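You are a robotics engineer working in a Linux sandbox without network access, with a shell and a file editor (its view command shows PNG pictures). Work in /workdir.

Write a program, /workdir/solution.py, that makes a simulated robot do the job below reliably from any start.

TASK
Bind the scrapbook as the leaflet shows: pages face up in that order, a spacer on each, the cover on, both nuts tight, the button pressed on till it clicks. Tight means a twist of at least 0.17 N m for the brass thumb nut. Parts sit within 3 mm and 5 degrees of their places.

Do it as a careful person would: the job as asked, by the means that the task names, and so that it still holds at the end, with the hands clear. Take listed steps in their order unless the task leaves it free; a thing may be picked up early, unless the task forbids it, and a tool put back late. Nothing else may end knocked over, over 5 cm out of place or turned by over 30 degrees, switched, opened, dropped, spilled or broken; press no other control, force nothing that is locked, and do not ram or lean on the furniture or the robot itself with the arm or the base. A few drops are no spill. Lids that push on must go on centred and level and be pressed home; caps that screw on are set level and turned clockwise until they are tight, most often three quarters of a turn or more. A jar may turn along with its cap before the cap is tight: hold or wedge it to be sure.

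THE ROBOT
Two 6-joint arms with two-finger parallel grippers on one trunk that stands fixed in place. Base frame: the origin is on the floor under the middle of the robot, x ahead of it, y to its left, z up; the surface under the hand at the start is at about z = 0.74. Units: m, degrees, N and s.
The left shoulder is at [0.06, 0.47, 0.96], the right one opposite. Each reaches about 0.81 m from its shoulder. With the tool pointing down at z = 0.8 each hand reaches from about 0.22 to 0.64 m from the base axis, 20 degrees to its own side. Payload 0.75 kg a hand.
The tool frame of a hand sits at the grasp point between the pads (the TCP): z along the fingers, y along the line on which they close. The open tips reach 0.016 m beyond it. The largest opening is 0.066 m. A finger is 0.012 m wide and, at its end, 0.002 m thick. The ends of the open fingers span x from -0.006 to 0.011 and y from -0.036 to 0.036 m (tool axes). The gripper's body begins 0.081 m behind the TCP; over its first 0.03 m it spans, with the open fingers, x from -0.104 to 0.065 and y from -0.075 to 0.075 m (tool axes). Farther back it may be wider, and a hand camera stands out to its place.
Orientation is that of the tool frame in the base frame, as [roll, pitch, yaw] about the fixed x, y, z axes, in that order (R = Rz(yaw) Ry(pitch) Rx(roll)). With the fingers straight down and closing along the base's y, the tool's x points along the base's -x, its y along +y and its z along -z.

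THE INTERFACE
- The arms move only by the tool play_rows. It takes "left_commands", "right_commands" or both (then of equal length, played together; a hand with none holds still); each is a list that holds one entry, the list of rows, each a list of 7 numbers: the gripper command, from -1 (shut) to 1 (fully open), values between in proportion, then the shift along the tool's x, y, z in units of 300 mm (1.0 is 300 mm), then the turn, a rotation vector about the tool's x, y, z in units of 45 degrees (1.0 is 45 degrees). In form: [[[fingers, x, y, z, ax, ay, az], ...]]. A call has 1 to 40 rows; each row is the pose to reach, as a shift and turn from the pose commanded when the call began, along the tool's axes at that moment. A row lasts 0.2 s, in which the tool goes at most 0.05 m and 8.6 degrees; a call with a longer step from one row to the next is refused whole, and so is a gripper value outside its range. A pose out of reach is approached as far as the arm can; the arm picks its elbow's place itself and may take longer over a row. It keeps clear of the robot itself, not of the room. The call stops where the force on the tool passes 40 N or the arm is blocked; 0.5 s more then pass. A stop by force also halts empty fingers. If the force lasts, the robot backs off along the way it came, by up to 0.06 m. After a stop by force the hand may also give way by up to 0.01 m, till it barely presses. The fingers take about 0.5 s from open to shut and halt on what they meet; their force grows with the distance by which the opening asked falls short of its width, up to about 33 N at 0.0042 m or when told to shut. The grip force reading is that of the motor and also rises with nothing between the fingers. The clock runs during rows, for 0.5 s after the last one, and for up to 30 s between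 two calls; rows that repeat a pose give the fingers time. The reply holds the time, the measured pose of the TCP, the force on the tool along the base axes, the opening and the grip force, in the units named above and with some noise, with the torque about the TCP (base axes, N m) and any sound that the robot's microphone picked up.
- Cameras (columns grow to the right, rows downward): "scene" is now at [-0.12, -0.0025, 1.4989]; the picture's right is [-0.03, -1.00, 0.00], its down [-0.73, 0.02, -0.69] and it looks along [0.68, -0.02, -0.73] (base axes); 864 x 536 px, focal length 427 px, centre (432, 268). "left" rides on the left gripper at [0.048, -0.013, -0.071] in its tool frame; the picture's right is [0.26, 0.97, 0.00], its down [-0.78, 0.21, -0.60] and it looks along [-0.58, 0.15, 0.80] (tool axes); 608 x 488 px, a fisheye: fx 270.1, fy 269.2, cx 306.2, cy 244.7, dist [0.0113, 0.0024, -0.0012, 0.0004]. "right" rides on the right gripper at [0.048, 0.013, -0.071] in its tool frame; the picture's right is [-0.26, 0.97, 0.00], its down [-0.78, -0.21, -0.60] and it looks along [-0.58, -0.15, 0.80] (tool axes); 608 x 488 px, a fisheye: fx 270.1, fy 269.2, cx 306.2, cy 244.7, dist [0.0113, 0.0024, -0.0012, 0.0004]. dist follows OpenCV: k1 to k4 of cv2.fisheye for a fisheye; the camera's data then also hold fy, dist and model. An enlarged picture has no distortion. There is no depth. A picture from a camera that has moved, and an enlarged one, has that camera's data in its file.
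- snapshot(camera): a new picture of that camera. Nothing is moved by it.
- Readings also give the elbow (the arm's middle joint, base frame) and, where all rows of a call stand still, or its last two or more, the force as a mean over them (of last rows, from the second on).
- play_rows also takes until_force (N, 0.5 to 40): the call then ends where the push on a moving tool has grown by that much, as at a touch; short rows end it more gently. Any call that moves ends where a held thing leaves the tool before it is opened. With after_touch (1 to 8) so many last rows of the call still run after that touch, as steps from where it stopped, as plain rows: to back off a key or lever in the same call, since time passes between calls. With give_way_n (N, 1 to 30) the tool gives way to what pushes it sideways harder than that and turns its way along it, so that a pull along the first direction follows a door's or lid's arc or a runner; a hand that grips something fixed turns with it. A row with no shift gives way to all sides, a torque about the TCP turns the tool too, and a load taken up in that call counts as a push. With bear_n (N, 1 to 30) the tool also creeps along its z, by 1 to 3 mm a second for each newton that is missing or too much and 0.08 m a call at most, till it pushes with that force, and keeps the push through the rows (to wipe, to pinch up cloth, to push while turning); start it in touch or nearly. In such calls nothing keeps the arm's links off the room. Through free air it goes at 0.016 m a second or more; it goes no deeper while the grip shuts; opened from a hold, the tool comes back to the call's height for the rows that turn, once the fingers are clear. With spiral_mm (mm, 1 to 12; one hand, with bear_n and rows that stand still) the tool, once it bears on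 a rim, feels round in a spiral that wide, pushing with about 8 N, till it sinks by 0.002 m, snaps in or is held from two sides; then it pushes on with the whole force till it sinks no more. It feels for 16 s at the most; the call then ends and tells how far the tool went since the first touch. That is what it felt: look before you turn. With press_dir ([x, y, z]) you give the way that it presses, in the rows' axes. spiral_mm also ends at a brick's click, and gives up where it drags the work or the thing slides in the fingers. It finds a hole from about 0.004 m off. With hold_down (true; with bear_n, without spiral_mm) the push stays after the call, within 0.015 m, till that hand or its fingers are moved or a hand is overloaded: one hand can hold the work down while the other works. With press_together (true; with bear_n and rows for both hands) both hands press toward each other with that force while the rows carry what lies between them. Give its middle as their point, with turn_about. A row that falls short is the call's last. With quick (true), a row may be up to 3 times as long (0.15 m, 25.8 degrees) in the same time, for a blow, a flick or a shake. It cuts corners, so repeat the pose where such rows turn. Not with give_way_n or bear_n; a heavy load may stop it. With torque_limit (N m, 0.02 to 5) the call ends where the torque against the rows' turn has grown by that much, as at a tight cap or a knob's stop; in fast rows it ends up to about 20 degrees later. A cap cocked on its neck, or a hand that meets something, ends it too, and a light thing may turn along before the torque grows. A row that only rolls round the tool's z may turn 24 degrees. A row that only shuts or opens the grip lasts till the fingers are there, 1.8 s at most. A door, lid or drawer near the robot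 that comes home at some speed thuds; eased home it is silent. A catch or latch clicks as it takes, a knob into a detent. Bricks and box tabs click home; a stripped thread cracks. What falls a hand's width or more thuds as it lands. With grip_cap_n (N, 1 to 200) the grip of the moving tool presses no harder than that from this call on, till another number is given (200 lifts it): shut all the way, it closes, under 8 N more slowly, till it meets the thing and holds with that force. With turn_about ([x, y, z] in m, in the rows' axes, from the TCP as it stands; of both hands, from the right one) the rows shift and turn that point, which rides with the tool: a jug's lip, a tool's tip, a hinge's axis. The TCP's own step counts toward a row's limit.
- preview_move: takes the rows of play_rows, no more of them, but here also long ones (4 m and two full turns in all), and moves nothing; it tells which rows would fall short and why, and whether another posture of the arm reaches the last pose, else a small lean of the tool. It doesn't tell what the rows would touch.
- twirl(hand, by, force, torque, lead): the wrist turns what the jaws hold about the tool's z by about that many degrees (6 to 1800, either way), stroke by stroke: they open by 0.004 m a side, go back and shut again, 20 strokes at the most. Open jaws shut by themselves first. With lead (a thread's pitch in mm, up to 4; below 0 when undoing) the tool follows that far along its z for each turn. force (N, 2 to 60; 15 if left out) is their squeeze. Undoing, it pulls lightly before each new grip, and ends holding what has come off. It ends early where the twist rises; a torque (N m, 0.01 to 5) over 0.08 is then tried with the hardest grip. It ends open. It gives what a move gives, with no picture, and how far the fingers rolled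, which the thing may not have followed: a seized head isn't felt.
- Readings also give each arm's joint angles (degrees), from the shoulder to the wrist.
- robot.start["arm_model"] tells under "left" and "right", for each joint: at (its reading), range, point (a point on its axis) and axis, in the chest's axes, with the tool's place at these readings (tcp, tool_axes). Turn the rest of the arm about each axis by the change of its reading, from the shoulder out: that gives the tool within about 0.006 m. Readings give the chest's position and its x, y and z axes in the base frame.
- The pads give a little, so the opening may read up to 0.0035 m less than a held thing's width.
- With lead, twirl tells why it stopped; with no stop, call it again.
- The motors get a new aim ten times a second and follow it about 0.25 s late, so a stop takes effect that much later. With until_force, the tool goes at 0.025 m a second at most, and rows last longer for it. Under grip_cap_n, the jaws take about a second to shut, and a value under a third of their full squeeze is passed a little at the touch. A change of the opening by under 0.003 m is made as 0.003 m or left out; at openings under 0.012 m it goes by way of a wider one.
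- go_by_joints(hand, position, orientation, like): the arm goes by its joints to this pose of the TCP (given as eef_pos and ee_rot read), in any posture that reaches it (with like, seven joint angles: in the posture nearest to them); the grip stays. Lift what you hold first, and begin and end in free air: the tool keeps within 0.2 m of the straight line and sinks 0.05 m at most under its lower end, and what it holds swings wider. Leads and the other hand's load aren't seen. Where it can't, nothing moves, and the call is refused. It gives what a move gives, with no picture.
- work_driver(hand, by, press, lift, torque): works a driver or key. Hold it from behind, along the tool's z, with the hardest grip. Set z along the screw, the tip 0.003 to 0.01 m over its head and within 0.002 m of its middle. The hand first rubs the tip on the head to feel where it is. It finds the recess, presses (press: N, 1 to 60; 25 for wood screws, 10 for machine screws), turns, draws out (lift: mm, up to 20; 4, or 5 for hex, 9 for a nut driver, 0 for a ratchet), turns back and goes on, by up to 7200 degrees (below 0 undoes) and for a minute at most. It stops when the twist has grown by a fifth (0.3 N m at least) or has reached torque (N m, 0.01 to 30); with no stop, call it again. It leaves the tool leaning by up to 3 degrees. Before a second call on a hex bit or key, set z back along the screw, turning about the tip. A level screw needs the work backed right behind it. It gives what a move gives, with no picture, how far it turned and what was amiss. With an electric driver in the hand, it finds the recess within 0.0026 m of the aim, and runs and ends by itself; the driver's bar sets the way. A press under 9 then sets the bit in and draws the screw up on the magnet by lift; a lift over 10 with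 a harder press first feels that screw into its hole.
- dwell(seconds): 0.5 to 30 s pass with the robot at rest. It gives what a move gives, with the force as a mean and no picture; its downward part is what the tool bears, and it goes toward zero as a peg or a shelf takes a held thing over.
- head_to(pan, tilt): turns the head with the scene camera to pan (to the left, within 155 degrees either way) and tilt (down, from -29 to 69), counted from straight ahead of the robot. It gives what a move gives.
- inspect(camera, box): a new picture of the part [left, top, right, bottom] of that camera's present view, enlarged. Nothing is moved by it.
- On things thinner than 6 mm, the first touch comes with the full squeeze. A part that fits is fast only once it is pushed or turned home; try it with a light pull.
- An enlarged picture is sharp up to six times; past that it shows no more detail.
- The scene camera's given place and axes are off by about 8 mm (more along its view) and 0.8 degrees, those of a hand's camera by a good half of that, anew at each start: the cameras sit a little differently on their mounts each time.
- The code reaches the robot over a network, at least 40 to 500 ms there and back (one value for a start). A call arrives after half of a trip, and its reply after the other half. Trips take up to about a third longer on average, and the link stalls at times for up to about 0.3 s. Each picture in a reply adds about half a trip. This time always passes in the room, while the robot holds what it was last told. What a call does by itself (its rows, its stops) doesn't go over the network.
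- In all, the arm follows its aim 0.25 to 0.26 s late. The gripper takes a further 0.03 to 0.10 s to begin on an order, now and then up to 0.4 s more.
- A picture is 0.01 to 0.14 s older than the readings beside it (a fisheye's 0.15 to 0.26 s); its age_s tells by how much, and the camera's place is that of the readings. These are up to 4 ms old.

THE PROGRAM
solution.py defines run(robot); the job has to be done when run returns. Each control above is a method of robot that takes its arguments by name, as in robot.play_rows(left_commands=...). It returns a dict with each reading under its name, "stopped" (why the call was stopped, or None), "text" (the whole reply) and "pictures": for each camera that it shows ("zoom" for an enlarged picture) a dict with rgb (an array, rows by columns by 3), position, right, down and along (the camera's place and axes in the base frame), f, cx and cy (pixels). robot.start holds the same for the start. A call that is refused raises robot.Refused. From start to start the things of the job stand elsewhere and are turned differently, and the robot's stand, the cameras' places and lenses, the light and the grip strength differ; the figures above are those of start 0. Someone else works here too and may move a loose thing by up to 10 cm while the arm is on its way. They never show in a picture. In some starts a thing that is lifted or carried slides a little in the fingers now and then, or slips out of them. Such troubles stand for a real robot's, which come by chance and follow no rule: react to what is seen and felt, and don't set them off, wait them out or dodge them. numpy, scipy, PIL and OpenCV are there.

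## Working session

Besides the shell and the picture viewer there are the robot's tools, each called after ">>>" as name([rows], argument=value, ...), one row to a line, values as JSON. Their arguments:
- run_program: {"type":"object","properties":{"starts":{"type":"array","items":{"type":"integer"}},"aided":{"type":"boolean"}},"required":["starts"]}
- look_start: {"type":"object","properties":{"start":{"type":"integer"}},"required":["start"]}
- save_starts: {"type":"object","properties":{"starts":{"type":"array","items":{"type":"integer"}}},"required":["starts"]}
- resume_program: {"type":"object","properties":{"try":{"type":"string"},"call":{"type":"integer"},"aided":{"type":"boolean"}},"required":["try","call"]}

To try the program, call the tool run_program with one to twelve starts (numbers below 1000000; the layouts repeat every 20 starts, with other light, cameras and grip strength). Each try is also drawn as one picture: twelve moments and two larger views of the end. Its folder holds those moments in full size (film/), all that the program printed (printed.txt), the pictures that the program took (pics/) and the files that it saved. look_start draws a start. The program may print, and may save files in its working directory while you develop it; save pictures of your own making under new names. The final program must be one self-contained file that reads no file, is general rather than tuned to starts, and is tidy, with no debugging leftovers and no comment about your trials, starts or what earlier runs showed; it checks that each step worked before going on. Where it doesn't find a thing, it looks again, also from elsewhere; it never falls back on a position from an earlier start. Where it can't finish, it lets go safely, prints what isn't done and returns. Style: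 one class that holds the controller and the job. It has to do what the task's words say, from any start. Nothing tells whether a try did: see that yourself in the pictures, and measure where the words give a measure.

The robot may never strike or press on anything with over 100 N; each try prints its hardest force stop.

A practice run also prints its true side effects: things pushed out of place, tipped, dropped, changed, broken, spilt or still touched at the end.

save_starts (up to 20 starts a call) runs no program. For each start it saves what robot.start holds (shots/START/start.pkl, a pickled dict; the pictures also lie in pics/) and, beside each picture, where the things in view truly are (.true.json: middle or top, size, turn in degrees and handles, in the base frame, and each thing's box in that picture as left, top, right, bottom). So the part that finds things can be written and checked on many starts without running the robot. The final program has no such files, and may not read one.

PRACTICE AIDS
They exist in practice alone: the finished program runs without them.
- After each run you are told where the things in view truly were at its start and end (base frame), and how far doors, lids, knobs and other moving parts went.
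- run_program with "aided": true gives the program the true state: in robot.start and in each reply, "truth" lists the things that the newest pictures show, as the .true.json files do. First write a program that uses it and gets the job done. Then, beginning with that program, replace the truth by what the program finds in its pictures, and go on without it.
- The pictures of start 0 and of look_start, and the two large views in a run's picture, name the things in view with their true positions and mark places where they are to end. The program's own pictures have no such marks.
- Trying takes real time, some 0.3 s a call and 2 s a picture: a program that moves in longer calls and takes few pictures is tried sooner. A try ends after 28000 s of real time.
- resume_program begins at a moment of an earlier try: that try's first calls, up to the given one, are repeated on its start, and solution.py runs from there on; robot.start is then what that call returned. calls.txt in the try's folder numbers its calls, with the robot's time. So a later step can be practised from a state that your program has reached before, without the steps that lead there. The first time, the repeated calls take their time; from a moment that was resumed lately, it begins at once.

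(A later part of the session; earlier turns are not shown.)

>>> run_program(starts=[132,133,134,135,136,137,138,139,140,141,142,143], aided=true)

```text
start 132: the program ran to its end; ended at 1941 s after 943 calls; force stops 0; side effects: none; picture: runs/041_start132/film.png
truly, at the start (base frame, m): green leaf page middle [0.51, 0.38, 0.763], turned -90.0 degrees; spacer strip middle [0.316, -0.127, 0.755], turned -82.0 degrees; red heart page middle [0.51, 0.21, 0.763], turned -90.0 degrees; spacer strip middle [0.36, -0.175, 0.755], turned -93.0 degrees; blue domino page middle [0.36, 0.38, 0.763], turned -90.0 degrees; spacer strip middle [0.318, -0.044, 0.755], turned 126.0 degrees; yellow house page middle [0.51, -0.15, 0.763], turned -90.0 degrees; spacer strip middle [0.36, -0.285, 0.755], turned -87.0 degrees; pink tile page middle [0.36, 0.21, 0.763], turned -90.0 degrees; spacer strip middle [0.392, -0.346, 0.755], turned -65.0 degrees; black front cover middle [0.51, -0.32, 0.763], turned -90.0 degrees; brass thumb nut middle [0.378, 0.087, 0.757], turned 44.0 degrees; brass thumb nut middle [0.35, 0.03, 0.757], turned -90.0 degrees; orange cover button middle [0.403, -0.053, 0.756], turned -169.0 degrees; glue book project board middle [0.435, 0.03, 0.749], turned -90.0 degrees; back cover with posts middle [0.495, 0.03, 0.788], turned -90.0 degrees
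truly, at the end (base frame, m): green leaf page middle [0.497, 0.012, 0.76], turned -89.0 degrees; spacer strip middle [0.497, 0.072, 0.773], turned -90.0 degrees; red heart page middle [0.498, 0.012, 0.771], turned -90.0 degrees; spacer strip middle [0.497, 0.072, 0.784], turned -90.0 degrees; blue domino page middle [0.497, 0.013, 0.782], turned -90.0 degrees; spacer strip middle [0.497, 0.073, 0.762], turned -90.0 degrees; yellow house page middle [0.498, 0.012, 0.793], turned -90.0 degrees; spacer strip middle [0.497, 0.072, 0.795], turned 90.0 degrees; pink tile page middle [0.498, 0.012, 0.804], turned -90.0 degrees; spacer strip middle [0.497, 0.072, 0.806], turned 91.0 degrees; black front cover middle [0.497, 0.012, 0.815], turned -89.0 degrees; brass thumb nut middle [0.467, 0.072, 0.819], turned 85.0 degrees; brass thumb nut middle [0.527, 0.073, 0.819], turned 170.0 degrees; orange cover button middle [0.471, 0.002, 0.818], turned 161.0 degrees
The scrapbook is bound.

start 133: the program ran to its end; ended at 1826 s after 1033 calls; force stops 0; side effects: none; picture: runs/041_start133/film.png
truly, at the start (base frame, m): green leaf page middle [0.56, 0.33, 0.763], turned -90.0 degrees; spacer strip middle [0.338, -0.151, 0.755], turned -31.0 degrees; red heart page middle [0.56, 0.16, 0.763], turned -90.0 degrees; spacer strip middle [0.462, -0.242, 0.755], turned -12.0 degrees; blue domino page middle [0.41, 0.33, 0.763], turned -90.0 degrees; spacer strip middle [0.356, -0.288, 0.755], turned -91.0 degrees; yellow house page middle [0.56, -0.2, 0.763], turned -90.0 degrees; spacer strip middle [0.41, -0.335, 0.755], turned -87.0 degrees; pink tile page middle [0.41, 0.16, 0.763], turned -90.0 degrees; spacer strip middle [0.439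, -0.446, 0.755], turned -148.0 degrees; black front cover middle [0.56, -0.37, 0.763], turned -90.0 degrees; brass thumb nut middle [0.426, 0.057, 0.757], turned -5.0 degrees; brass thumb nut middle [0.401, -0.068, 0.757], turned 119.0 degrees; orange cover button middle [0.403, -0.128, 0.756], turned 63.0 degrees; glue book project board middle [0.485, -0.02, 0.749], turned -90.0 degrees; back cover with posts middle [0.545, -0.02, 0.788], turned -90.0 degrees
truly, at the end (base frame, m): green leaf page middle [0.534, -0.031, 0.76], turned -88.0 degrees; spacer strip middle [0.531, 0.029, 0.762], turned 92.0 degrees; red heart page middle [0.532, -0.031, 0.771], turned -89.0 degrees; spacer strip middle [0.531, 0.029, 0.784], turned 92.0 degrees; blue domino page middle [0.532, -0.031, 0.782], turned -88.0 degrees; spacer strip middle [0.531, 0.029, 0.795], turned 91.0 degrees; yellow house page middle [0.532, -0.03, 0.793], turned -89.0 degrees; spacer strip middle [0.53, 0.029, 0.806], turned 91.0 degrees; pink tile page middle [0.533, -0.031, 0.804], turned -88.0 degrees; spacer strip middle [0.53, 0.03, 0.773], turned 92.0 degrees; black front cover middle [0.532, -0.03, 0.815], turned -89.0 degrees; brass thumb nut middle [0.501, 0.029, 0.819], turned -39.0 degrees; brass thumb nut middle [0.561, 0.03, 0.819], turned 98.0 degrees; orange cover button middle [0.506, -0.041, 0.818], turned 95.0 degrees
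The scrapbook is bound.

start 134: the program ran to its end; ended at 1081 s after 617 calls; force stops 0; side effects: none; picture: runs/041_start134/film.png
truly, at the start (base frame, m): green leaf page middle [0.56, 0.33, 0.763], turned -90.0 degrees; spacer strip middle [0.364, 0.045, 0.755], turned 62.0 degrees; red heart page middle [0.56, 0.16, 0.763], turned -90.0 degrees; spacer strip middle [0.446, -0.259, 0.755], turned 61.0 degrees; blue domino page middle [0.41, 0.33, 0.763], turned -90.0 degrees; spacer strip middle [0.344, -0.445, 0.755], turned 108.0 degrees; yellow house page middle [0.56, -0.2, 0.763], turned -90.0 degrees; spacer strip middle [0.41, -0.335, 0.755], turned -87.0 degrees; pink tile page middle [0.41, 0.16, 0.763], turned -90.0 degrees; spacer strip middle [0.41, -0.39, 0.755], turned -92.0 degrees; black front cover middle [0.56, -0.37, 0.763], turned -90.0 degrees; brass thumb nut middle [0.42, -0.064, 0.757], turned -170.0 degrees; brass thumb nut middle [0.403, -0.122, 0.757], turned 73.0 degrees; orange cover button middle [0.463, -0.1, 0.756], turned 116.0 degrees; glue book project board middle [0.485, -0.02, 0.749], turned -90.0 degrees; back cover with posts middle [0.545, -0.02, 0.788], turned -90.0 degrees
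truly, at the end (base frame, m): green leaf page middle [0.532, -0.032, 0.76], turned -90.0 degrees; spacer strip middle [0.532, 0.028, 0.762], turned 91.0 degrees; red heart page middle [0.533, -0.032, 0.771], turned -89.0 degrees; spacer strip middle [0.532, 0.028, 0.784], turned 91.0 degrees; blue domino page middle [0.533, -0.032, 0.782], turned -89.0 degrees; spacer strip middle [0.532, 0.028, 0.773], turned -89.0 degrees; yellow house page middle [0.53, -0.032, 0.793], turned -91.0 degrees; spacer strip middle [0.461, -0.012, 0.755], turned 0.0 degrees; pink tile page middle [0.405, 0.163, 0.763], turned -91.0 degrees; spacer strip middle [0.398, -0.383, 0.755], turned -93.0 degrees; black front cover middle [0.545, -0.364, 0.763], turned -90.0 degrees; brass thumb nut middle [0.359, 0.333, 0.757], turned -111.0 degrees; brass thumb nut middle [0.393, -0.116, 0.757], turned 72.0 degrees; orange cover button middle [0.357, 0.263, 0.756], turned 112.0 degrees
Not done: the spacer could not be picked up; not fitted: 1 pink page, 1 cover, 2 spacer, 2 nut, 1 button.

start 135: the program ran to its end; ended at 2412 s after 1301 calls; force stops 0; side effects: none; picture: runs/041_start135/film.png
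truly, at the start (base frame, m): green leaf page middle [0.51, 0.38, 0.763], turned -90.0 degrees; spacer strip middle [0.305, -0.088, 0.755], turned 128.0 degrees; red heart page middle [0.51, 0.21, 0.763], turned -90.0 degrees; spacer strip middle [0.36, -0.175, 0.755], turned -93.0 degrees; blue domino page middle [0.36, 0.38, 0.763], turned -90.0 degrees; spacer strip middle [0.274, -0.322, 0.749], turned 179.0 degrees; yellow house page middle [0.51, -0.15, 0.763], turned -90.0 degrees; spacer strip middle [0.342, -0.255, 0.755], turned 12.0 degrees; pink tile page middle [0.36, 0.21, 0.763], turned -90.0 degrees; spacer strip middle [0.36, -0.34, 0.755], turned -92.0 degrees; black front cover middle [0.51, -0.32, 0.763], turned -90.0 degrees; brass thumb nut middle [0.373, 0.082, 0.757], turned -45.0 degrees; brass thumb nut middle [0.392, 0.033, 0.757], turned -7.0 degrees; orange cover button middle [0.384, -0.052, 0.756], turned 113.0 degrees; glue book project board middle [0.435, 0.03, 0.749], turned -90.0 degrees; back cover with posts middle [0.495, 0.03, 0.788], turned -90.0 degrees
truly, at the end (base frame, m): green leaf page middle [0.501, 0.023, 0.76], turned -88.0 degrees; spacer strip middle [0.5, 0.083, 0.773], turned -88.0 degrees; red heart page middle [0.501, 0.023, 0.771], turned -88.0 degrees; spacer strip middle [0.499, 0.083, 0.784], turned -88.0 degrees; blue domino page middle [0.502, 0.023, 0.782], turned -88.0 degrees; spacer strip middle [0.499, 0.083, 0.762], turned 92.0 degrees; yellow house page middle [0.502, 0.023, 0.793], turned -88.0 degrees; spacer strip middle [0.499, 0.083, 0.795], turned 92.0 degrees; pink tile page middle [0.501, 0.023, 0.804], turned -88.0 degrees; spacer strip middle [0.5, 0.083, 0.806], turned 93.0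 degrees; black front cover middle [0.501, 0.024, 0.815], turned -88.0 degrees; brass thumb nut middle [0.469, 0.083, 0.819], turned -54.0 degrees; brass thumb nut middle [0.529, 0.085, 0.819], turned 168.0 degrees; orange cover button middle [0.476, 0.013, 0.818], turned 15.0 degrees
The scrapbook is bound.

start 136: the program ran to its end; ended at 1930 s after 1025 calls; force stops 0; side effects: none; picture: runs/041_start136/film.png
truly, at the start (base frame, m): green leaf page middle [0.56, 0.33, 0.763], turned -90.0 degrees; spacer strip middle [0.41, -0.17, 0.755], turned -88.0 degrees; red heart page middle [0.56, 0.16, 0.763], turned -90.0 degrees; spacer strip middle [0.349, -0.235, 0.755], turned -80.0 degrees; blue domino page middle [0.41, 0.33, 0.763], turned -90.0 degrees; spacer strip middle [0.371, -0.284, 0.755], turned 93.0 degrees; yellow house page middle [0.56, -0.2, 0.763], turned -90.0 degrees; spacer strip middle [0.41, -0.335, 0.755], turned -87.0 degrees; pink tile page middle [0.41, 0.16, 0.763], turned -90.0 degrees; spacer strip middle [0.441, -0.43, 0.755], turned -34.0 degrees; black front cover middle [0.56, -0.37, 0.763], turned -90.0 degrees; brass thumb nut middle [0.419, -0.072, 0.757], turned 34.0 degrees; brass thumb nut middle [0.457, 0.06, 0.757], turned 171.0 degrees; orange cover button middle [0.418, -0.127, 0.756], turned -79.0 degrees; glue book project board middle [0.485, -0.02, 0.749], turned -90.0 degrees; back cover with posts middle [0.545, -0.02, 0.788], turned -90.0 degrees
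truly, at the end (base frame, m): green leaf page middle [0.532, -0.03, 0.76], turned -90.0 degrees; spacer strip middle [0.532, 0.03, 0.773], turned -90.0 degrees; red heart page middle [0.531, -0.03, 0.771], turned -90.0 degrees; spacer strip middle [0.532, 0.03, 0.784], turned -90.0 degrees; blue domino page middle [0.531, -0.03, 0.782], turned -90.0 degrees; spacer strip middle [0.532, 0.029, 0.795], turned -90.0 degrees; yellow house page middle [0.532, -0.03, 0.793], turned -90.0 degrees; spacer strip middle [0.532, 0.029, 0.806], turned 90.0 degrees; pink tile page middle [0.533, -0.031, 0.804], turned -90.0 degrees; spacer strip middle [0.532, 0.029, 0.762], turned 91.0 degrees; black front cover middle [0.532, -0.03, 0.815], turned -89.0 degrees; brass thumb nut middle [0.562, 0.03, 0.819], turned 80.0 degrees; brass thumb nut middle [0.502, 0.029, 0.819], turned 134.0 degrees; orange cover button middle [0.506, -0.04, 0.818], turned -63.0 degrees
The scrapbook is bound.

start 137: the program ran to its end; ended at 2318 s after 1272 calls; force stops 0; side effects: none; picture: runs/041_start137/film.png
truly, at the start (base frame, m): green leaf page middle [0.56, 0.38, 0.763], turned -90.0 degrees; spacer strip middle [0.334, 0.018, 0.755], turned -32.0 degrees; red heart page middle [0.56, 0.21, 0.763], turned -90.0 degrees; spacer strip middle [0.41, -0.175, 0.755], turned -93.0 degrees; blue domino page middle [0.41, 0.38, 0.763], turned -90.0 degrees; spacer strip middle [0.386, -0.114, 0.755], turned 73.0 degrees; yellow house page middle [0.56, -0.15, 0.763], turned -90.0 degrees; spacer strip middle [0.41, -0.285, 0.755], turned -87.0 degrees; pink tile page middle [0.41, 0.21, 0.763], turned -90.0 degrees; spacer strip middle [0.431, -0.361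, 0.755], turned 87.0 degrees; black front cover middle [0.56, -0.32, 0.763], turned -90.0 degrees; brass thumb nut middle [0.4, 0.09, 0.757], turned -90.0 degrees; brass thumb nut middle [0.448, -0.037, 0.757], turned 27.0 degrees; orange cover button middle [0.459, 0.055, 0.756], turned -69.0 degrees; glue book project board middle [0.485, 0.03, 0.749], turned -90.0 degrees; back cover with posts middle [0.545, 0.03, 0.788], turned -90.0 degrees
truly, at the end (base frame, m): green leaf page middle [0.513, 0.022, 0.763], turned -87.0 degrees; spacer strip middle [0.51, 0.082, 0.764], turned 93.0 degrees; red heart page middle [0.514, 0.022, 0.773], turned -87.0 degrees; spacer strip middle [0.512, 0.081, 0.786], turned -87.0 degrees; blue domino page middle [0.516, 0.022, 0.784], turned -86.0 degrees; spacer strip middle [0.511, 0.082, 0.775], turned 94.0 degrees; yellow house page middle [0.514, 0.023, 0.795], turned -87.0 degrees; spacer strip middle [0.512, 0.081, 0.797], turned 93.0 degrees; pink tile page middle [0.515, 0.021, 0.806], turned -87.0 degrees; spacer strip middle [0.512, 0.081, 0.808], turned -87.0 degrees; black front cover middle [0.516, 0.021, 0.817], turned -87.0 degrees; brass thumb nut middle [0.483, 0.08, 0.823], turned -43.0 degrees; brass thumb nut middle [0.555, 0.084, 0.822], turned 102.0 degrees; orange cover button middle [0.341, 0.36, 0.756], turned -37.0 degrees
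Not done: the nut does not stay on the posts; time; not fitted: 1 nut, 1 button.

start 138: the program ran to its end; ended at 1953 s after 1052 calls; force stops 0; side effects: none; picture: runs/041_start138/film.png
truly, at the start (base frame, m): green leaf page middle [0.51, 0.38, 0.763], turned -90.0 degrees; spacer strip middle [0.259, -0.012, 0.744], turned -2.0 degrees; red heart page middle [0.51, 0.21, 0.763], turned -90.0 degrees; spacer strip middle [0.36, -0.175, 0.755], turned -93.0 degrees; blue domino page middle [0.36, 0.38, 0.763], turned -90.0 degrees; spacer strip middle [0.36, -0.23, 0.755], turned -90.0 degrees; yellow house page middle [0.51, -0.15, 0.763], turned -90.0 degrees; spacer strip middle [0.336, -0.275, 0.755], turned -78.0 degrees; pink tile page middle [0.36, 0.21, 0.763], turned -90.0 degrees; spacer strip middle [0.332, -0.347, 0.755], turned 121.0 degrees; black front cover middle [0.51, -0.32, 0.763], turned -90.0 degrees; brass thumb nut middle [0.394, 0.067, 0.757], turned -49.0 degrees; brass thumb nut middle [0.35, 0.03, 0.757], turned -90.0 degrees; orange cover button middle [0.408, -0.008, 0.756], turned 176.0 degrees; glue book project board middle [0.435, 0.03, 0.749], turned -90.0 degrees; back cover with posts middle [0.495, 0.03, 0.788], turned -90.0 degrees
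truly, at the end (base frame, m): green leaf page middle [0.498, 0.01, 0.76], turned -89.0 degrees; spacer strip middle [0.497, 0.07, 0.762], turned 91.0 degrees; red heart page middle [0.498, 0.01, 0.771], turned -89.0 degrees; spacer strip middle [0.497, 0.07, 0.773], turned -89.0 degrees; blue domino page middle [0.499, 0.01, 0.782], turned -90.0 degrees; spacer strip middle [0.498, 0.07, 0.784], turned 91.0 degrees; yellow house page middle [0.498, 0.01, 0.793], turned -89.0 degrees; spacer strip middle [0.498, 0.07, 0.795], turned 92.0 degrees; pink tile page middle [0.499, 0.01, 0.804], turned -88.0 degrees; spacer strip middle [0.497, 0.07, 0.806], turned -88.0 degrees; black front cover middle [0.499, 0.01, 0.815], turned -89.0 degrees; brass thumb nut middle [0.468, 0.069, 0.819], turned -18.0 degrees; brass thumb nut middle [0.528, 0.07, 0.819], turned -43.0 degrees; orange cover button middle [0.473, -0.001, 0.818], turned 150.0 degrees
The scrapbook is bound.

start 139: the program ran to its end; ended at 1335 s after 797 calls; force stops 0; side effects: none; picture: runs/041_start139/film.png
truly, at the start (base frame, m): green leaf page middle [0.51, 0.38, 0.763], turned -90.0 degrees; spacer strip middle [0.309, -0.076, 0.755], turned -151.0 degrees; red heart page middle [0.51, 0.21, 0.763], turned -90.0 degrees; spacer strip middle [0.36, -0.175, 0.755], turned -93.0 degrees; blue domino page middle [0.36, 0.38, 0.763], turned -90.0 degrees; spacer strip middle [0.36, -0.23, 0.755], turned -90.0 degrees; yellow house page middle [0.51, -0.15, 0.763], turned -90.0 degrees; spacer strip middle [0.36, -0.285, 0.755], turned -87.0 degrees; pink tile page middle [0.36, 0.21, 0.763], turned -90.0 degrees; spacer strip middle [0.36, -0.34, 0.755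], turned -92.0 degrees; black front cover middle [0.51, -0.32, 0.763], turned -90.0 degrees; brass thumb nut middle [0.397, -0.049, 0.757], turned -18.0 degrees; brass thumb nut middle [0.396, 0.085, 0.757], turned -149.0 degrees; orange cover button middle [0.393, 0.015, 0.756], turned -19.0 degrees; glue book project board middle [0.435, 0.03, 0.749], turned -90.0 degrees; back cover with posts middle [0.495, 0.03, 0.788], turned -90.0 degrees
truly, at the end (base frame, m): green leaf page middle [0.495, 0.026, 0.76], turned -90.0 degrees; spacer strip middle [0.495, 0.086, 0.762], turned -90.0 degrees; red heart page middle [0.494, 0.026, 0.771], turned -90.0 degrees; spacer strip middle [0.495, 0.086, 0.773], turned -90.0 degrees; blue domino page middle [0.494, 0.026, 0.782], turned -90.0 degrees; spacer strip middle [0.494, 0.087, 0.784], turned 90.0 degrees; yellow house page middle [0.495, 0.026, 0.793], turned -90.0 degrees; spacer strip middle [0.494, 0.086, 0.795], turned 90.0 degrees; pink tile page middle [0.495, 0.026, 0.804], turned -90.0 degrees; spacer strip middle [0.494, 0.086, 0.806], turned 90.0 degrees; black front cover middle [0.493, 0.026, 0.815], turned -90.0 degrees; brass thumb nut middle [0.524, 0.087, 0.819], turned -55.0 degrees; brass thumb nut middle [0.464, 0.086, 0.819], turned -167.0 degrees; orange cover button middle [0.467, 0.016, 0.818], turned -32.0 degrees
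The scrapbook is bound.

start 140: the program ran to its end; ended at 1932 s after 1102 calls; force stops 0; side effects: none; picture: runs/041_start140/film.png
truly, at the start (base frame, m): green leaf page middle [0.51, 0.38, 0.763], turned -90.0 degrees; spacer strip middle [0.325, -0.013, 0.755], turned -91.0 degrees; red heart page middle [0.51, 0.21, 0.763], turned -90.0 degrees; spacer strip middle [0.36, -0.175, 0.755], turned -93.0 degrees; blue domino page middle [0.36, 0.38, 0.763], turned -90.0 degrees; spacer strip middle [0.272, -0.201, 0.75], turned 2.0 degrees; yellow house page middle [0.51, -0.15, 0.763], turned -90.0 degrees; spacer strip middle [0.36, -0.285, 0.755], turned -87.0 degrees; pink tile page middle [0.36, 0.21, 0.763], turned -90.0 degrees; spacer strip middle [0.34, -0.387, 0.755], turned 101.0 degrees; black front cover middle [0.51, -0.32, 0.763], turned -90.0 degrees; brass thumb nut middle [0.4, -0.036, 0.757], turned 88.0 degrees; brass thumb nut middle [0.393, 0.102, 0.757], turned 35.0 degrees; orange cover button middle [0.372, -0.079, 0.756], turned -96.0 degrees; glue book project board middle [0.435, 0.03, 0.749], turned -90.0 degrees; back cover with posts middle [0.495, 0.03, 0.788], turned -90.0 degrees
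truly, at the end (base frame, m): green leaf page middle [0.52, 0.028, 0.762], turned -89.0 degrees; spacer strip middle [0.518, 0.088, 0.775], turned -88.0 degrees; red heart page middle [0.521, 0.028, 0.773], turned -88.0 degrees; spacer strip middle [0.517, 0.087, 0.797], turned -90.0 degrees; blue domino page middle [0.521, 0.028, 0.784], turned -89.0 degrees; spacer strip middle [0.518, 0.088, 0.786], turned 91.0 degrees; yellow house page middle [0.52, 0.028, 0.795], turned -89.0 degrees; spacer strip middle [0.517, 0.087, 0.808], turned 91.0 degrees; pink tile page middle [0.517, 0.028, 0.806], turned -89.0 degrees; spacer strip middle [0.519, 0.088, 0.764], turned -89.0 degrees; black front cover middle [0.516, 0.027, 0.817], turned -90.0 degrees; brass thumb nut middle [0.32, 0.208, 0.757], turned 89.0 degrees; brass thumb nut middle [0.487, 0.086, 0.821], turned -7.0 degrees; orange cover button middle [0.319, 0.308, 0.756], turned -35.0 degrees
Not done: a nut is no longer where it was put; not fitted: 1 nut, 1 button.

start 141: the program ran to its end; ended at 2002 s after 1128 calls; force stops 7, the hardest at 46 N; side effects: none; picture: runs/041_start141/film.png
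truly, at the start (base frame, m): green leaf page middle [0.56, 0.33, 0.763], turned -90.0 degrees; spacer strip middle [0.344, -0.074, 0.755], turned 72.0 degrees; red heart page middle [0.56, 0.16, 0.763], turned -90.0 degrees; spacer strip middle [0.41, -0.225, 0.755], turned -93.0 degrees; blue domino page middle [0.41, 0.33, 0.763], turned -90.0 degrees; spacer strip middle [0.41, -0.28, 0.755], turned -90.0 degrees; yellow house page middle [0.56, -0.2, 0.763], turned -90.0 degrees; spacer strip middle [0.41, -0.335, 0.755], turned -87.0 degrees; pink tile page middle [0.41, 0.16, 0.763], turned -90.0 degrees; spacer strip middle [0.385, -0.448, 0.755], turned 30.0 degrees; black front cover middle [0.56, -0.37, 0.763], turned -90.0 degrees; brass thumb nut middle [0.394, 0.013, 0.757], turned -23.0 degrees; brass thumb nut middle [0.452, 0.003, 0.757], turned 107.0 degrees; orange cover button middle [0.454, -0.121, 0.756], turned 175.0 degrees; glue book project board middle [0.485, -0.02, 0.749], turned -90.0 degrees; back cover with posts middle [0.545, -0.02, 0.788], turned -90.0 degrees
truly, at the end (base frame, m): green leaf page middle [0.534, -0.035, 0.76], turned -92.0 degrees; spacer strip middle [0.537, 0.025, 0.762], turned 88.0 degrees; red heart page middle [0.535, -0.035, 0.771], turned -92.0 degrees; spacer strip middle [0.537, 0.026, 0.784], turned -92.0 degrees; blue domino page middle [0.535, -0.035, 0.782], turned -92.0 degrees; spacer strip middle [0.536, 0.025, 0.795], turned 88.0 degrees; yellow house page middle [0.535, -0.034, 0.793], turned -92.0 degrees; spacer strip middle [0.538, 0.026, 0.806], turned 88.0 degrees; pink tile page middle [0.535, -0.034, 0.804], turned -92.0 degrees; spacer strip middle [0.538, 0.025, 0.773], turned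 88.0 degrees; black front cover middle [0.537, -0.034, 0.815], turned -91.0 degrees; brass thumb nut middle [0.507, 0.027, 0.819], turned 23.0 degrees; brass thumb nut middle [0.47, 0.013, 0.757], turned 0.0 degrees; orange cover button middle [0.444, -0.132, 0.756], turned 173.0 degrees
Not done: the nut could not be picked up; not fitted: 1 nut, 1 button.

start 142: the program ran to its end; ended at 1784 s after 918 calls; force stops 0; side effects: none; picture: runs/041_start142/film.png
truly, at the start (base frame, m): green leaf page middle [0.56, 0.33, 0.763], turned -90.0 degrees; spacer strip middle [0.383, -0.077, 0.755], turned 168.0 degrees; red heart page middle [0.56, 0.16, 0.763], turned -90.0 degrees; spacer strip middle [0.41, -0.225, 0.755], turned -93.0 degrees; blue domino page middle [0.41, 0.33, 0.763], turned -90.0 degrees; spacer strip middle [0.373, -0.269, 0.755], turned 97.0 degrees; yellow house page middle [0.56, -0.2, 0.763], turned -90.0 degrees; spacer strip middle [0.41, -0.335, 0.755], turned -87.0 degrees; pink tile page middle [0.41, 0.16, 0.763], turned -90.0 degrees; spacer strip middle [0.437, -0.417, 0.755], turned 36.0 degrees; black front cover middle [0.56, -0.37, 0.763], turned -90.0 degrees; brass thumb nut middle [0.447, -0.06, 0.757], turned 177.0 degrees; brass thumb nut middle [0.427, 0.033, 0.757], turned -175.0 degrees; orange cover button middle [0.463, -0.017, 0.756], turned -80.0 degrees; glue book project board middle [0.485, -0.02, 0.749], turned -90.0 degrees; back cover with posts middle [0.545, -0.02, 0.788], turned -90.0 degrees
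truly, at the end (base frame, m): green leaf page middle [0.533, -0.025, 0.76], turned -91.0 degrees; spacer strip middle [0.534, 0.034, 0.762], turned -92.0 degrees; red heart page middle [0.534, -0.026, 0.771], turned -92.0 degrees; spacer strip middle [0.535, 0.035, 0.773], turned -91.0 degrees; blue domino page middle [0.534, -0.026, 0.782], turned -91.0 degrees; spacer strip middle [0.535, 0.034, 0.784], turned -91.0 degrees; yellow house page middle [0.533, -0.026, 0.793], turned -91.0 degrees; spacer strip middle [0.535, 0.034, 0.795], turned 89.0 degrees; pink tile page middle [0.534, -0.026, 0.804], turned -91.0 degrees; spacer strip middle [0.535, 0.034, 0.806], turned -91.0 degrees; black front cover middle [0.533, -0.026, 0.815], turned -91.0 degrees; brass thumb nut middle [0.565, 0.034, 0.819], turned 128.0 degrees; brass thumb nut middle [0.505, 0.035, 0.819], turned 171.0 degrees; orange cover button middle [0.507, -0.035, 0.818], turned -110.0 degrees
The scrapbook is bound.

start 143: the program ran to its end; ended at 2123 s after 1113 calls; force stops 0; side effects: none; picture: runs/041_start143/film.png
truly, at the start (base frame, m): green leaf page middle [0.56, 0.38, 0.763], turned -90.0 degrees; spacer strip middle [0.41, -0.12, 0.755], turned -88.0 degrees; red heart page middle [0.56, 0.21, 0.763], turned -90.0 degrees; spacer strip middle [0.41, -0.175, 0.755], turned -93.0 degrees; blue domino page middle [0.41, 0.38, 0.763], turned -90.0 degrees; spacer strip middle [0.41, -0.23, 0.755], turned -90.0 degrees; yellow house page middle [0.56, -0.15, 0.763], turned -90.0 degrees; spacer strip middle [0.433, -0.398, 0.755], turned 15.0 degrees; pink tile page middle [0.41, 0.21, 0.763], turned -90.0 degrees; spacer strip middle [0.352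, -0.375, 0.755], turned -28.0 degrees; black front cover middle [0.56, -0.32, 0.763], turned -90.0 degrees; brass thumb nut middle [0.455, -0.022, 0.757], turned -143.0 degrees; brass thumb nut middle [0.395, -0.07, 0.757], turned -102.0 degrees; orange cover button middle [0.391, 0.102, 0.756], turned 16.0 degrees; glue book project board middle [0.485, 0.03, 0.749], turned -90.0 degrees; back cover with posts middle [0.545, 0.03, 0.788], turned -90.0 degrees
truly, at the end (base frame, m): green leaf page middle [0.533, 0.022, 0.76], turned -88.0 degrees; spacer strip middle [0.53, 0.082, 0.773], turned -88.0 degrees; red heart page middle [0.534, 0.022, 0.771], turned -88.0 degrees; spacer strip middle [0.531, 0.082, 0.784], turned -89.0 degrees; blue domino page middle [0.533, 0.021, 0.782], turned -88.0 degrees; spacer strip middle [0.531, 0.082, 0.795], turned 92.0 degrees; yellow house page middle [0.533, 0.022, 0.793], turned -88.0 degrees; spacer strip middle [0.531, 0.082, 0.806], turned -88.0 degrees; pink tile page middle [0.532, 0.022, 0.804], turned -88.0 degrees; spacer strip middle [0.531, 0.081, 0.762], turned 92.0 degrees; black front cover middle [0.533, 0.023, 0.815], turned -88.0 degrees; brass thumb nut middle [0.501, 0.081, 0.819], turned 173.0 degrees; brass thumb nut middle [0.561, 0.083, 0.819], turned -98.0 degrees; orange cover button middle [0.507, 0.012, 0.818], turned 106.0 degrees
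The scrapbook is bound.
```

```bash
cd /workdir; cp -r src dev/src_c12a; for s in 134 137; do echo == $s; grep -E "STOP|EXC|LOST|SLID|missed|HEARD|survey|hop|nudge|behind|tighten|book moved|will drop|DROP|checkpoint" runs/041_start$s/out.txt | cut -c1-170; done
```

```text
== 134
5 survey t 4 [488.8 -27.1] -0.1 gr1 re1 bl1 ye1 pi1 co1 sp5 nu2 bu1 
checkpoint begin 6 t 4.4
checkpoint cal 44 t 91.6
44   hop spacer right [ 346.6 -452.7  755. ] [368.7 -46.8 755. ]
checkpoint gathered 64 t 125.1
87 survey t 170 [453.4 -25.2] -0.4 gr1 re1 bl1 ye1 pi1 co1 sp5 nu2 bu1 
106 survey t 209 [451.2 154.2] -0.7 gr1 re1 bl1 ye1 pi1 co1 sp5 nu2 bu1 
checkpoint book 116 t 229.1
checkpoint s04 148 t 273.7
checkpoint s12 180 t 318.0
checkpoint s15 212 t 362.4
checkpoint s23 245 t 412.3
checkpoint s26 278 t 458.8
checkpoint s34 310 t 504.8
310   hop yellow right [525.3 -29.  762.2] [399.  -35.2 754. ]
checkpoint s37 359 t 585.5
359   hop spacer right [ 376.6 -161.2  755. ] [329.3  -4.4 755. ]
will drop spacer -0.0025901146130412555 -0.06674829229121979
DROP 394 row 0 of 8
396   LOST spacer [512.9 212.1 884.1]
403 survey t 666 [451.2 154.2] -0.7 gr0 re0 bl0 ye0 pi1 co1 sp2 nu2 bu1 
417 survey t 692 [451.2 154.2] -0.7 gr0 re0 bl0 ye0 pi1 co1 sp2 nu2 bu1 
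431 survey t 719 [451.2 154.2] -0.7 gr0 re0 bl0 ye0 pi1 co1 sp2 nu2 bu1 
446 survey t 747 [451.2 154.2] -0.7 gr0 re0 bl0 ye0 pi1 co1 sp2 nu2 bu1 
460 survey t 773 [451.2 154.2] -0.7 gr0 re0 bl0 ye0 pi1 co1 sp2 nu2 bu1 
471 survey t 796 [451.2 154.2] -0.7 gr0 re0 bl0 ye0 pi1 co1 sp2 nu2 bu1 
482 survey t 818 [451.3 154.3] -0.7 gr0 re0 bl0 ye0 pi1 co1 sp2 nu2 bu1 
496 survey t 844 [451.3 154.3] -0.7 gr0 re0 bl0 ye0 pi1 co1 sp2 nu2 bu1 
507 survey t 866 [451.2 154.1] -0.7 gr0 re0 bl0 ye0 pi1 co1 sp2 nu2 bu1 
518 survey t 889 [451.3 154.2] -0.7 gr0 re0 bl0 ye0 pi1 co1 sp2 nu2 bu1 
532 survey t 915 [451.3 154.1] -0.7 gr0 re0 bl0 ye0 pi1 co1 sp2 nu2 bu1 
532   hop nut left [388.2 109.2 764. ] [335.4 505.5 764. ]
552   hop button left [431.5  71.8 761. ] [334.6 435.5 761. ]
EXC 574 the spacer could not be picked up
596 survey t 1034 [451.  -37.9] -0.4 gr0 re0 bl0 ye0 pi1 co1 sp2 nu2 bu1 
617 survey t 1080 [475.9 -39.7] -0.5 gr0 re0 bl0 ye0 pi1 co1 sp2 nu2 bu1 
checkpoint end 617 t 1080.2
== 137
6 survey t 5 [488.8  24.3] -0.4 gr1 re1 bl1 ye1 pi1 co1 sp5 nu2 bu1 
checkpoint begin 7 t 4.7
checkpoint cal 45 t 99.9
45   hop spacer left [340.7  14.  751.2] [368.8  25.3 755. ]
checkpoint gathered 66 t 140.8
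88 survey t 187 [451.5  22.4] -0.1 gr1 re1 bl1 ye1 pi1 co1 sp5 nu2 bu1 
106 survey t 225 [451.6 155.7] -0.2 gr1 re1 bl1 ye1 pi1 co1 sp5 nu2 bu1 
checkpoint book 116 t 245.1
checkpoint s04 154 t 307.9
checkpoint s12 188 t 364.0
checkpoint s15 222 t 417.4
checkpoint s23 258 t 477.9
  STOP 270 play_rows stopped in row 16 (left hand): the held thing left the tool; the commanded pose is now the measured one
270   behind [-16.2 -34.7  15.   -9.6 -15.9  -0.7]
271   LOST blue [515.4 143.4 895.4]
279 survey t 511 [451.6 155.7] -0.2 gr0 re0 bl1 ye1 pi1 co1 sp3 nu2 bu1 
checkpoint s26 311 t 570.8
will drop spacer -0.08219582783878665 -0.0031906930634089613
DROP 326 row 0 of 8
328   LOST spacer [504.  216.5 885.6]
336 survey t 614 [451.6 155.7] -0.2 gr0 re0 bl0 ye1 pi1 co1 sp3 nu2 bu1 
336   hop button left [427.9 168.7 761.1] [332.6 496.  761. ]
363   nudge l miss [-10.   -2.3   2.7] [ 0.3  0.8 -1.8]  F [18. -7.  4.] gap 0.0 D 553
364   nudge l miss [-14.1  -6.4  -5.9] [ 0.7  1.3 -2.3]  F [19. -5.  6.] gap 0.0 D 542
365   nudge l miss [ -8.3 -10.5  -1.1] [-0.5  0.3 -0.4]  F [12. -0.  7.] gap 0.0 D 528
366   nudge l miss [-11.6  -8.1  -1.4] [-0.5  0.3 -0.8]  F [15.  1.  7.] gap 0.0 D 521
367   nudge l miss [-9.9 -7.1 -1.5] [-0.3  0.3 -2. ]  F [15.  3.  8.] gap 0.0 D 508
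368   nudge l miss [-4.5 -4.1 -1.8] [-0.4  0.4 -0.5]  F [14.  4.  9.] gap 0.0 D 505
374 survey t 688 [451.5 155.7] -0.2 gr0 re0 bl0 ye1 pi1 co1 sp3 nu2 bu1 
395 survey t 726 [451.5 155.7] -0.2 gr0 re0 bl0 ye1 pi1 co1 sp3 nu2 bu1 
462   SLID spacer sh 0.93 n 77 at [515.2 216.  830.6] d [-0.1  0.  -1.3] [0.  4.3 0.1]
478   SLID spacer sh 0.97 n 78 at [515.2 212.9 830.4] d [-0.1 -0.1 -1.4] [ 0.2  4.3 -0.2]
496   SLID spacer sh 0.96 n 76 at [516.2 213.7 830.5] d [-0.1 -0.  -1.3] [-0.1  4.2  0. ]
512   SLID spacer sh 0.96 n 74 at [514.7 213.6 830.4] d [-0.1 -0.  -1.5] [ 0.2  4.5 -0.1]
527 survey t 934 [451.7 155.5] -0.2 gr0 re0 bl0 ye1 pi1 co1 sp3 nu2 bu1 
checkpoint s34 639 t 1103.7
639   hop yellow right [526.6 -35.8 762.4] [341.4  55.9 754. ]
checkpoint s37 698 t 1208.4
698   hop spacer right [ 379.8 -170.5  755. ] [331.2  -4.1 755. ]
checkpoint s45 753 t 1306.0
checkpoint s48 787 t 1358.3
787   hop spacer right [ 400.1 -246.1  755. ] [331.2  -4.1 755. ]
checkpoint s56 840 t 1453.9
840   hop cover right [ 525.5 -204.9  762.5] [341.2  15.9 754. ]
checkpoint s59 895 t 1549.4
will drop nut -0.09175451175214258 0.029778358151791775
DROP 908 row 0 of 8
910   LOST nut [481.  214.  877.1]
918 survey t 1587 [451.7 155.5] -0.2 gr0 re0 bl0 ye0 pi0 co0 sp0 nu2 bu1 
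  STOP 966 play_rows stopped in row 4 (left hand): the torque grew by the amount asked; the commanded pose is now the measured one
986   tighten -29.12632716778572 [  0.  239.5 202.1 154.2  79.9 172.9 283.6 377.7] sag 0.5409525636360657
1024 survey t 1797 [451.8 155.5] -0.2 gr0 re0 bl0 ye0 pi0 co0 sp0 nu1 bu1 
1024   hop nut left [548.1 208.6 831.7] [362.4 325.8 766.7]
1037 survey t 1820 [451.8 155.6] -0.2 gr0 re0 bl0 ye0 pi0 co0 sp0 nu1 bu1 
1037   hop nut left [548.1 208.7 831.7] [362.4 325.9 766.7]
1066 survey t 1878 [451.8 155.5] -0.2 gr0 re0 bl0 ye0 pi0 co0 sp0 nu1 bu1 
1096   SLID nut sh 0.61 n 30 at [549.7 211.8 825.4] d [ 5.3 -2.1 -6. ] [3.5 7.  0. ]
1106 survey t 1944 [451.8 155.5] -0.2 gr0 re0 bl0 ye0 pi0 co0 sp0 nu0 bu1 
1116   book moved [-0.4 -6.5  0.7  0.   0.  10.6]
1120 survey t 1976 [451.8 155.5] -0.2 gr0 re0 bl0 ye0 pi0 co0 sp0 nu0 bu1 
1123 survey t 1993 [451.8 155.5] -0.2 gr0 re0 bl0 ye0 pi0 co0 sp0 nu0 bu1 
1126 survey t 2016 [451.8 155.5] -0.2 gr0 re0 bl0 ye0 pi0 co0 sp0 nu1 bu1 
1126   hop nut left [547.6 211.2 829.1] [352.7 415.9 764. ]
  HEARD 1137 thud
  STOP 1137 play_rows stopped in row 18 (left hand): the held thing left the tool; the commanded pose is now the measured one
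1137   behind [ 9.8  0.7 18.   8.2  4.6 31.4]
1138   LOST nut [350.3 412.2 838.7]
1142 survey t 2049 [451.8 155.6] -0.2 gr0 re0 bl0 ye0 pi0 co0 sp0 nu1 bu1 
1181 survey t 2112 [451.7 155.5] -0.2 gr0 re0 bl0 ye0 pi0 co0 sp0 nu0 bu1 
1191   book moved [ 0.1 -7.  -0.5  0.   0.   3.1]
EXC 1191 the nut does not stay on the posts
1212 survey t 2182 [451.6  13.7] 0.3 gr0 re0 bl0 ye0 pi0 co0 sp0 nu1 bu1 
1234 survey t 2230 [458.   13.8] 0.5 gr0 re0 bl0 ye0 pi0 co0 sp0 nu1 bu1 
1254 survey t 2273 [460.8  13.8] 0.9 gr0 re0 bl0 ye0 pi0 co0 sp0 nu1 bu1 
EXC 1271 time
checkpoint end 1272 t 2317.6
```

```bash
cd /workdir; cat dev/seq.py; sed -n '/^396 /,/^EXC/p' runs/041_start134/out.txt | cut -c1-190 | head -60; ls runs/041_start134 | sed -n '/d39/,/d46/p'
```

```text
"""log lines merged with the truth of some things: seq.py RUN lo hi name..."""
import sys,json,re,bisect
run,lo,hi=sys.argv[1],int(sys.argv[2]),int(sys.argv[3]);names=sys.argv[4:]
TR={n:(t,T) for n,t,T in map(json.loads,open(run+'/truth.txt'))};L={}
for l in open(run+'/out.txt'):
    m=re.match(r'\s*(?:STOP |HEARD |DROP )?(\d+)\s',l)
    if m and 'behind' not in l: L.setdefault(int(m[1]),[]).append(re.sub(r'(\.\d)\d+',r'\1',re.sub(r'\s+',' ',l)).replace('play_rows stopped in','').split('; the comm')[0][:110])
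last=None
for n in range(lo,hi+1):
    s=''
    if n in TR: s=' '.join('%s%s y%d t%d'%(k[:3],[round(v*1e3) for v in x['centre']],x['yaw'],x['tilt']) for k in names for x in sorted(TR[n][1],key=lambda x:x['centre'][0]) if k in x['name'] and (k not in('nut','spacer') or x['centre'][2]>.78))
    if n in L or (s and s!=last): print(n,s if s!=last else '','|',' / '.join(x.replace(str(n),'',1) for x in L.get(n,[])))
    last=s or last
396   LOST spacer [512.9 212.1 884.1]
398   sight spacer sh 0.76 n 85 at [512.6 212.2 798. ] d [ 0.2 -1.3  3.4] [-0.  -0.3  0.3]
400   sight spacer sh 0.94 n 143 at [507.7 212.1 796. ] d [-4.7 -1.4  1.4] [-0.9  5.1  0.7]
403 survey t 666 [451.2 154.2] -0.7 gr0 re0 bl0 ye0 pi1 co1 sp2 nu2 bu1 
403   choose spacer [1.2 1.1 inf]
407   sight spacer sh 1.00 n 112 at [443.7 156.5 757.3] d [ 5.9  1.3 -8. ] [-9.  -1.8 -6.8]
410   sight spacer sh 0.99 n 118 at [443.7 156.8 757.3] d [-0.   0.3  0. ] [ 0.1  0.6 -0.4]
412   lowered l miss [ -6.3   0.4 -27.3] [ 1.3  2.  -1.4]  F [-6.  7. 22.] gap 28.1 D 419
417 survey t 692 [451.2 154.2] -0.7 gr0 re0 bl0 ye0 pi1 co1 sp2 nu2 bu1 
417   choose spacer [2.4 2.3 inf]
421   sight spacer sh 1.00 n 119 at [443.7 156.9 757.5] d [ 4.3  1.3 -5.6] [-6.5 -0.7 -5.4]
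424   sight spacer sh 0.98 n 117 at [443.8 157.2 757.4] d [ 0.1  0.3 -0. ] [0.1 0.3 0. ]
426   lowered l miss [ -6.7   0.5 -28.1] [ 1.3  1.8 -0.9]  F [-5.  6. 21.] gap 27.8 D 402
431 survey t 719 [451.2 154.2] -0.7 gr0 re0 bl0 ye0 pi1 co1 sp2 nu2 bu1 
431   choose spacer [2.  1.9 inf]
436   sight spacer sh 1.00 n 119 at [443.8 156.7 756.9] d [ 4.8  1.2 -6.7] [-7.3 -1.9 -6.1]
439   sight spacer sh 0.99 n 118 at [443.8 156.8 757.5] d [-0.   0.1  0.6] [0.1 0.3 0.1]
441   lowered l miss [ -7.2  -0.5 -27.9] [ 1.2  2.  -0.9]  F [-5.  7. 24.] gap 27.8 D 414
446 survey t 747 [451.2 154.2] -0.7 gr0 re0 bl0 ye0 pi1 co1 sp2 nu2 bu1 
446   choose spacer [2.3 2.2 inf]
450   sight spacer sh 0.99 n 150 at [443.3 157.1 758.1] d [ 4.   1.6 -5.2] [-5.7 -0.9 -5.2]
453   sight spacer sh 1.00 n 119 at [443.8 156.9 757.3] d [ 0.5 -0.2 -0.8] [ 0.3  0.4 -0.4]
455   lowered l miss [ -6.7  -0.6 -28.3] [ 1.   1.9 -1.2]  F [-6.  7. 22.] gap 27.8 D 418
460 survey t 773 [451.2 154.2] -0.7 gr0 re0 bl0 ye0 pi1 co1 sp2 nu2 bu1 
460   choose spacer [6.4 6.2 inf]
464   sight spacer sh 1.00 n 112 at [443.7 156.8 757.3] d [ 0.2  0.2 -0.2] [ 0.2 -0.2  0.5]
466   lowered l miss [ -4.9   1.  -27.6] [ 0.9  0.9 -0.7]  F [-6.  4. 26.] gap 27.5 D 456
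471 survey t 796 [451.2 154.2] -0.7 gr0 re0 bl0 ye0 pi1 co1 sp2 nu2 bu1 
471   choose spacer [6.3 6.2 inf]
475   sight spacer sh 1.00 n 112 at [443.8 156.8 757.3] d [ 0.2  0.3 -0.2] [ 0.1 -0.4  0.5]
477   lowered l miss [ -6.3   0.4 -28.3] [ 0.9  1.2 -0.4]  F [-4.  4. 21.] gap 28.1 D 455
482 survey t 818 [451.3 154.3] -0.7 gr0 re0 bl0 ye0 pi1 co1 sp2 nu2 bu1 
482   choose spacer [1.3 1.2 inf]
486   sight spacer sh 1.00 n 130 at [443.7 156.9 757.4] d [ 5.7  1.6 -7.5] [-8.5 -1.5 -7. ]
489   sight spacer sh 1.00 n 119 at [443.5 156.6 757.3] d [-0.2 -0.3 -0.1] [0.2 0.7 0. ]
491   lowered l miss [ -5.9   0.7 -27.6] [ 1.1  2.3 -0.8]  F [-3.  5. 20.] gap 28.1 D 421
496 survey t 844 [451.3 154.3] -0.7 gr0 re0 bl0 ye0 pi1 co1 sp2 nu2 bu1 
496   choose spacer [6.4 6.2 inf]
500   sight spacer sh 1.00 n 112 at [443.8 156.7 757.5] d [ 0.3  0.1 -0. ] [ 0.1 -0.3  0.5]
502   lowered l miss [ -7.7  -0.1 -28.3] [ 0.9  1.1 -0.3]  F [-4.  5. 22.] gap 28.1 D 457
507 survey t 866 [451.2 154.1] -0.7 gr0 re0 bl0 ye0 pi1 co1 sp2 nu2 bu1 
507   choose spacer [6.3 6.2 inf]
511   sight spacer sh 1.00 n 112 at [443.6 156.6 757.2] d [ 0.2  0.  -0.4] [ 0.  -0.4  0.5]
513   lowered l miss [ -7.3   0.  -28.6] [ 0.9  1.3 -0.2]  F [-3.  4. 21.] gap 28.1 D 456
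518 survey t 889 [451.3 154.2] -0.7 gr0 re0 bl0 ye0 pi1 co1 sp2 nu2 bu1 
518   choose spacer [1.6 1.5 inf]
522   sight spacer sh 0.99 n 142 at [443.6 156.9 757.5] d [ 5.1  1.6 -6.6] [-7.7 -1.1 -6.4]
525   sight spacer sh 1.00 n 119 at [443.5 156.8 757.4] d [-0.  -0.1 -0.1] [0.2 0.4 0. ]
527   lowered l miss [ -7.5   0.8 -27.8] [ 1.2  1.9 -0.8]  F [-4.  6. 20.] gap 28.1 D 423
532 survey t 915 [451.3 154.1] -0.7 gr0 re0 bl0 ye0 pi1 co1 sp2 nu2 bu1 
532   choose spacer [inf inf inf]
532   choose spacer [inf inf]
532   choose spacer [inf inf]
532   choose nut [0.  2.3]
532   hop nut left [388.2 109.2 764. ] [335.4 505.5 764. ]
537   sight nut sh 0.89 n 56 at [388.  109.7 764.8] d [-0.2  0.5  0.8] [-0.4 -0.7 -0. ]
541   lowered l miss [0.6 0.3 0.4] [ 0. -0. -0.]  F [ 1. -0.  3.] gap 38.0 D 483
545   held nut sh 0.90 n 37 at [333.6 502.3 826.5] d [ 0.3  0.1 -0.1] [ 0.1 -0.1  0. ]
550   laid l miss [-0.6  0.4 -0.3] [ 0.3  0.2 -0.3]  F [2. 0. 3.] gap 22.6 D 275
552   choose spacer [inf inf inf]
d398_sightspacer.jpg
d400_sightspacer.jpg
d403_survey.jpg
d407_sightspacer.jpg
d410_sightspacer.jpg
d417_survey.jpg
d421_sightspacer.jpg
d424_sightspacer.jpg
d431_survey.jpg
d436_sightspacer.jpg
d439_sightspacer.jpg
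d446_survey.jpg
d450_sightspacer.jpg
d453_sightspacer.jpg
d460_survey.jpg
```

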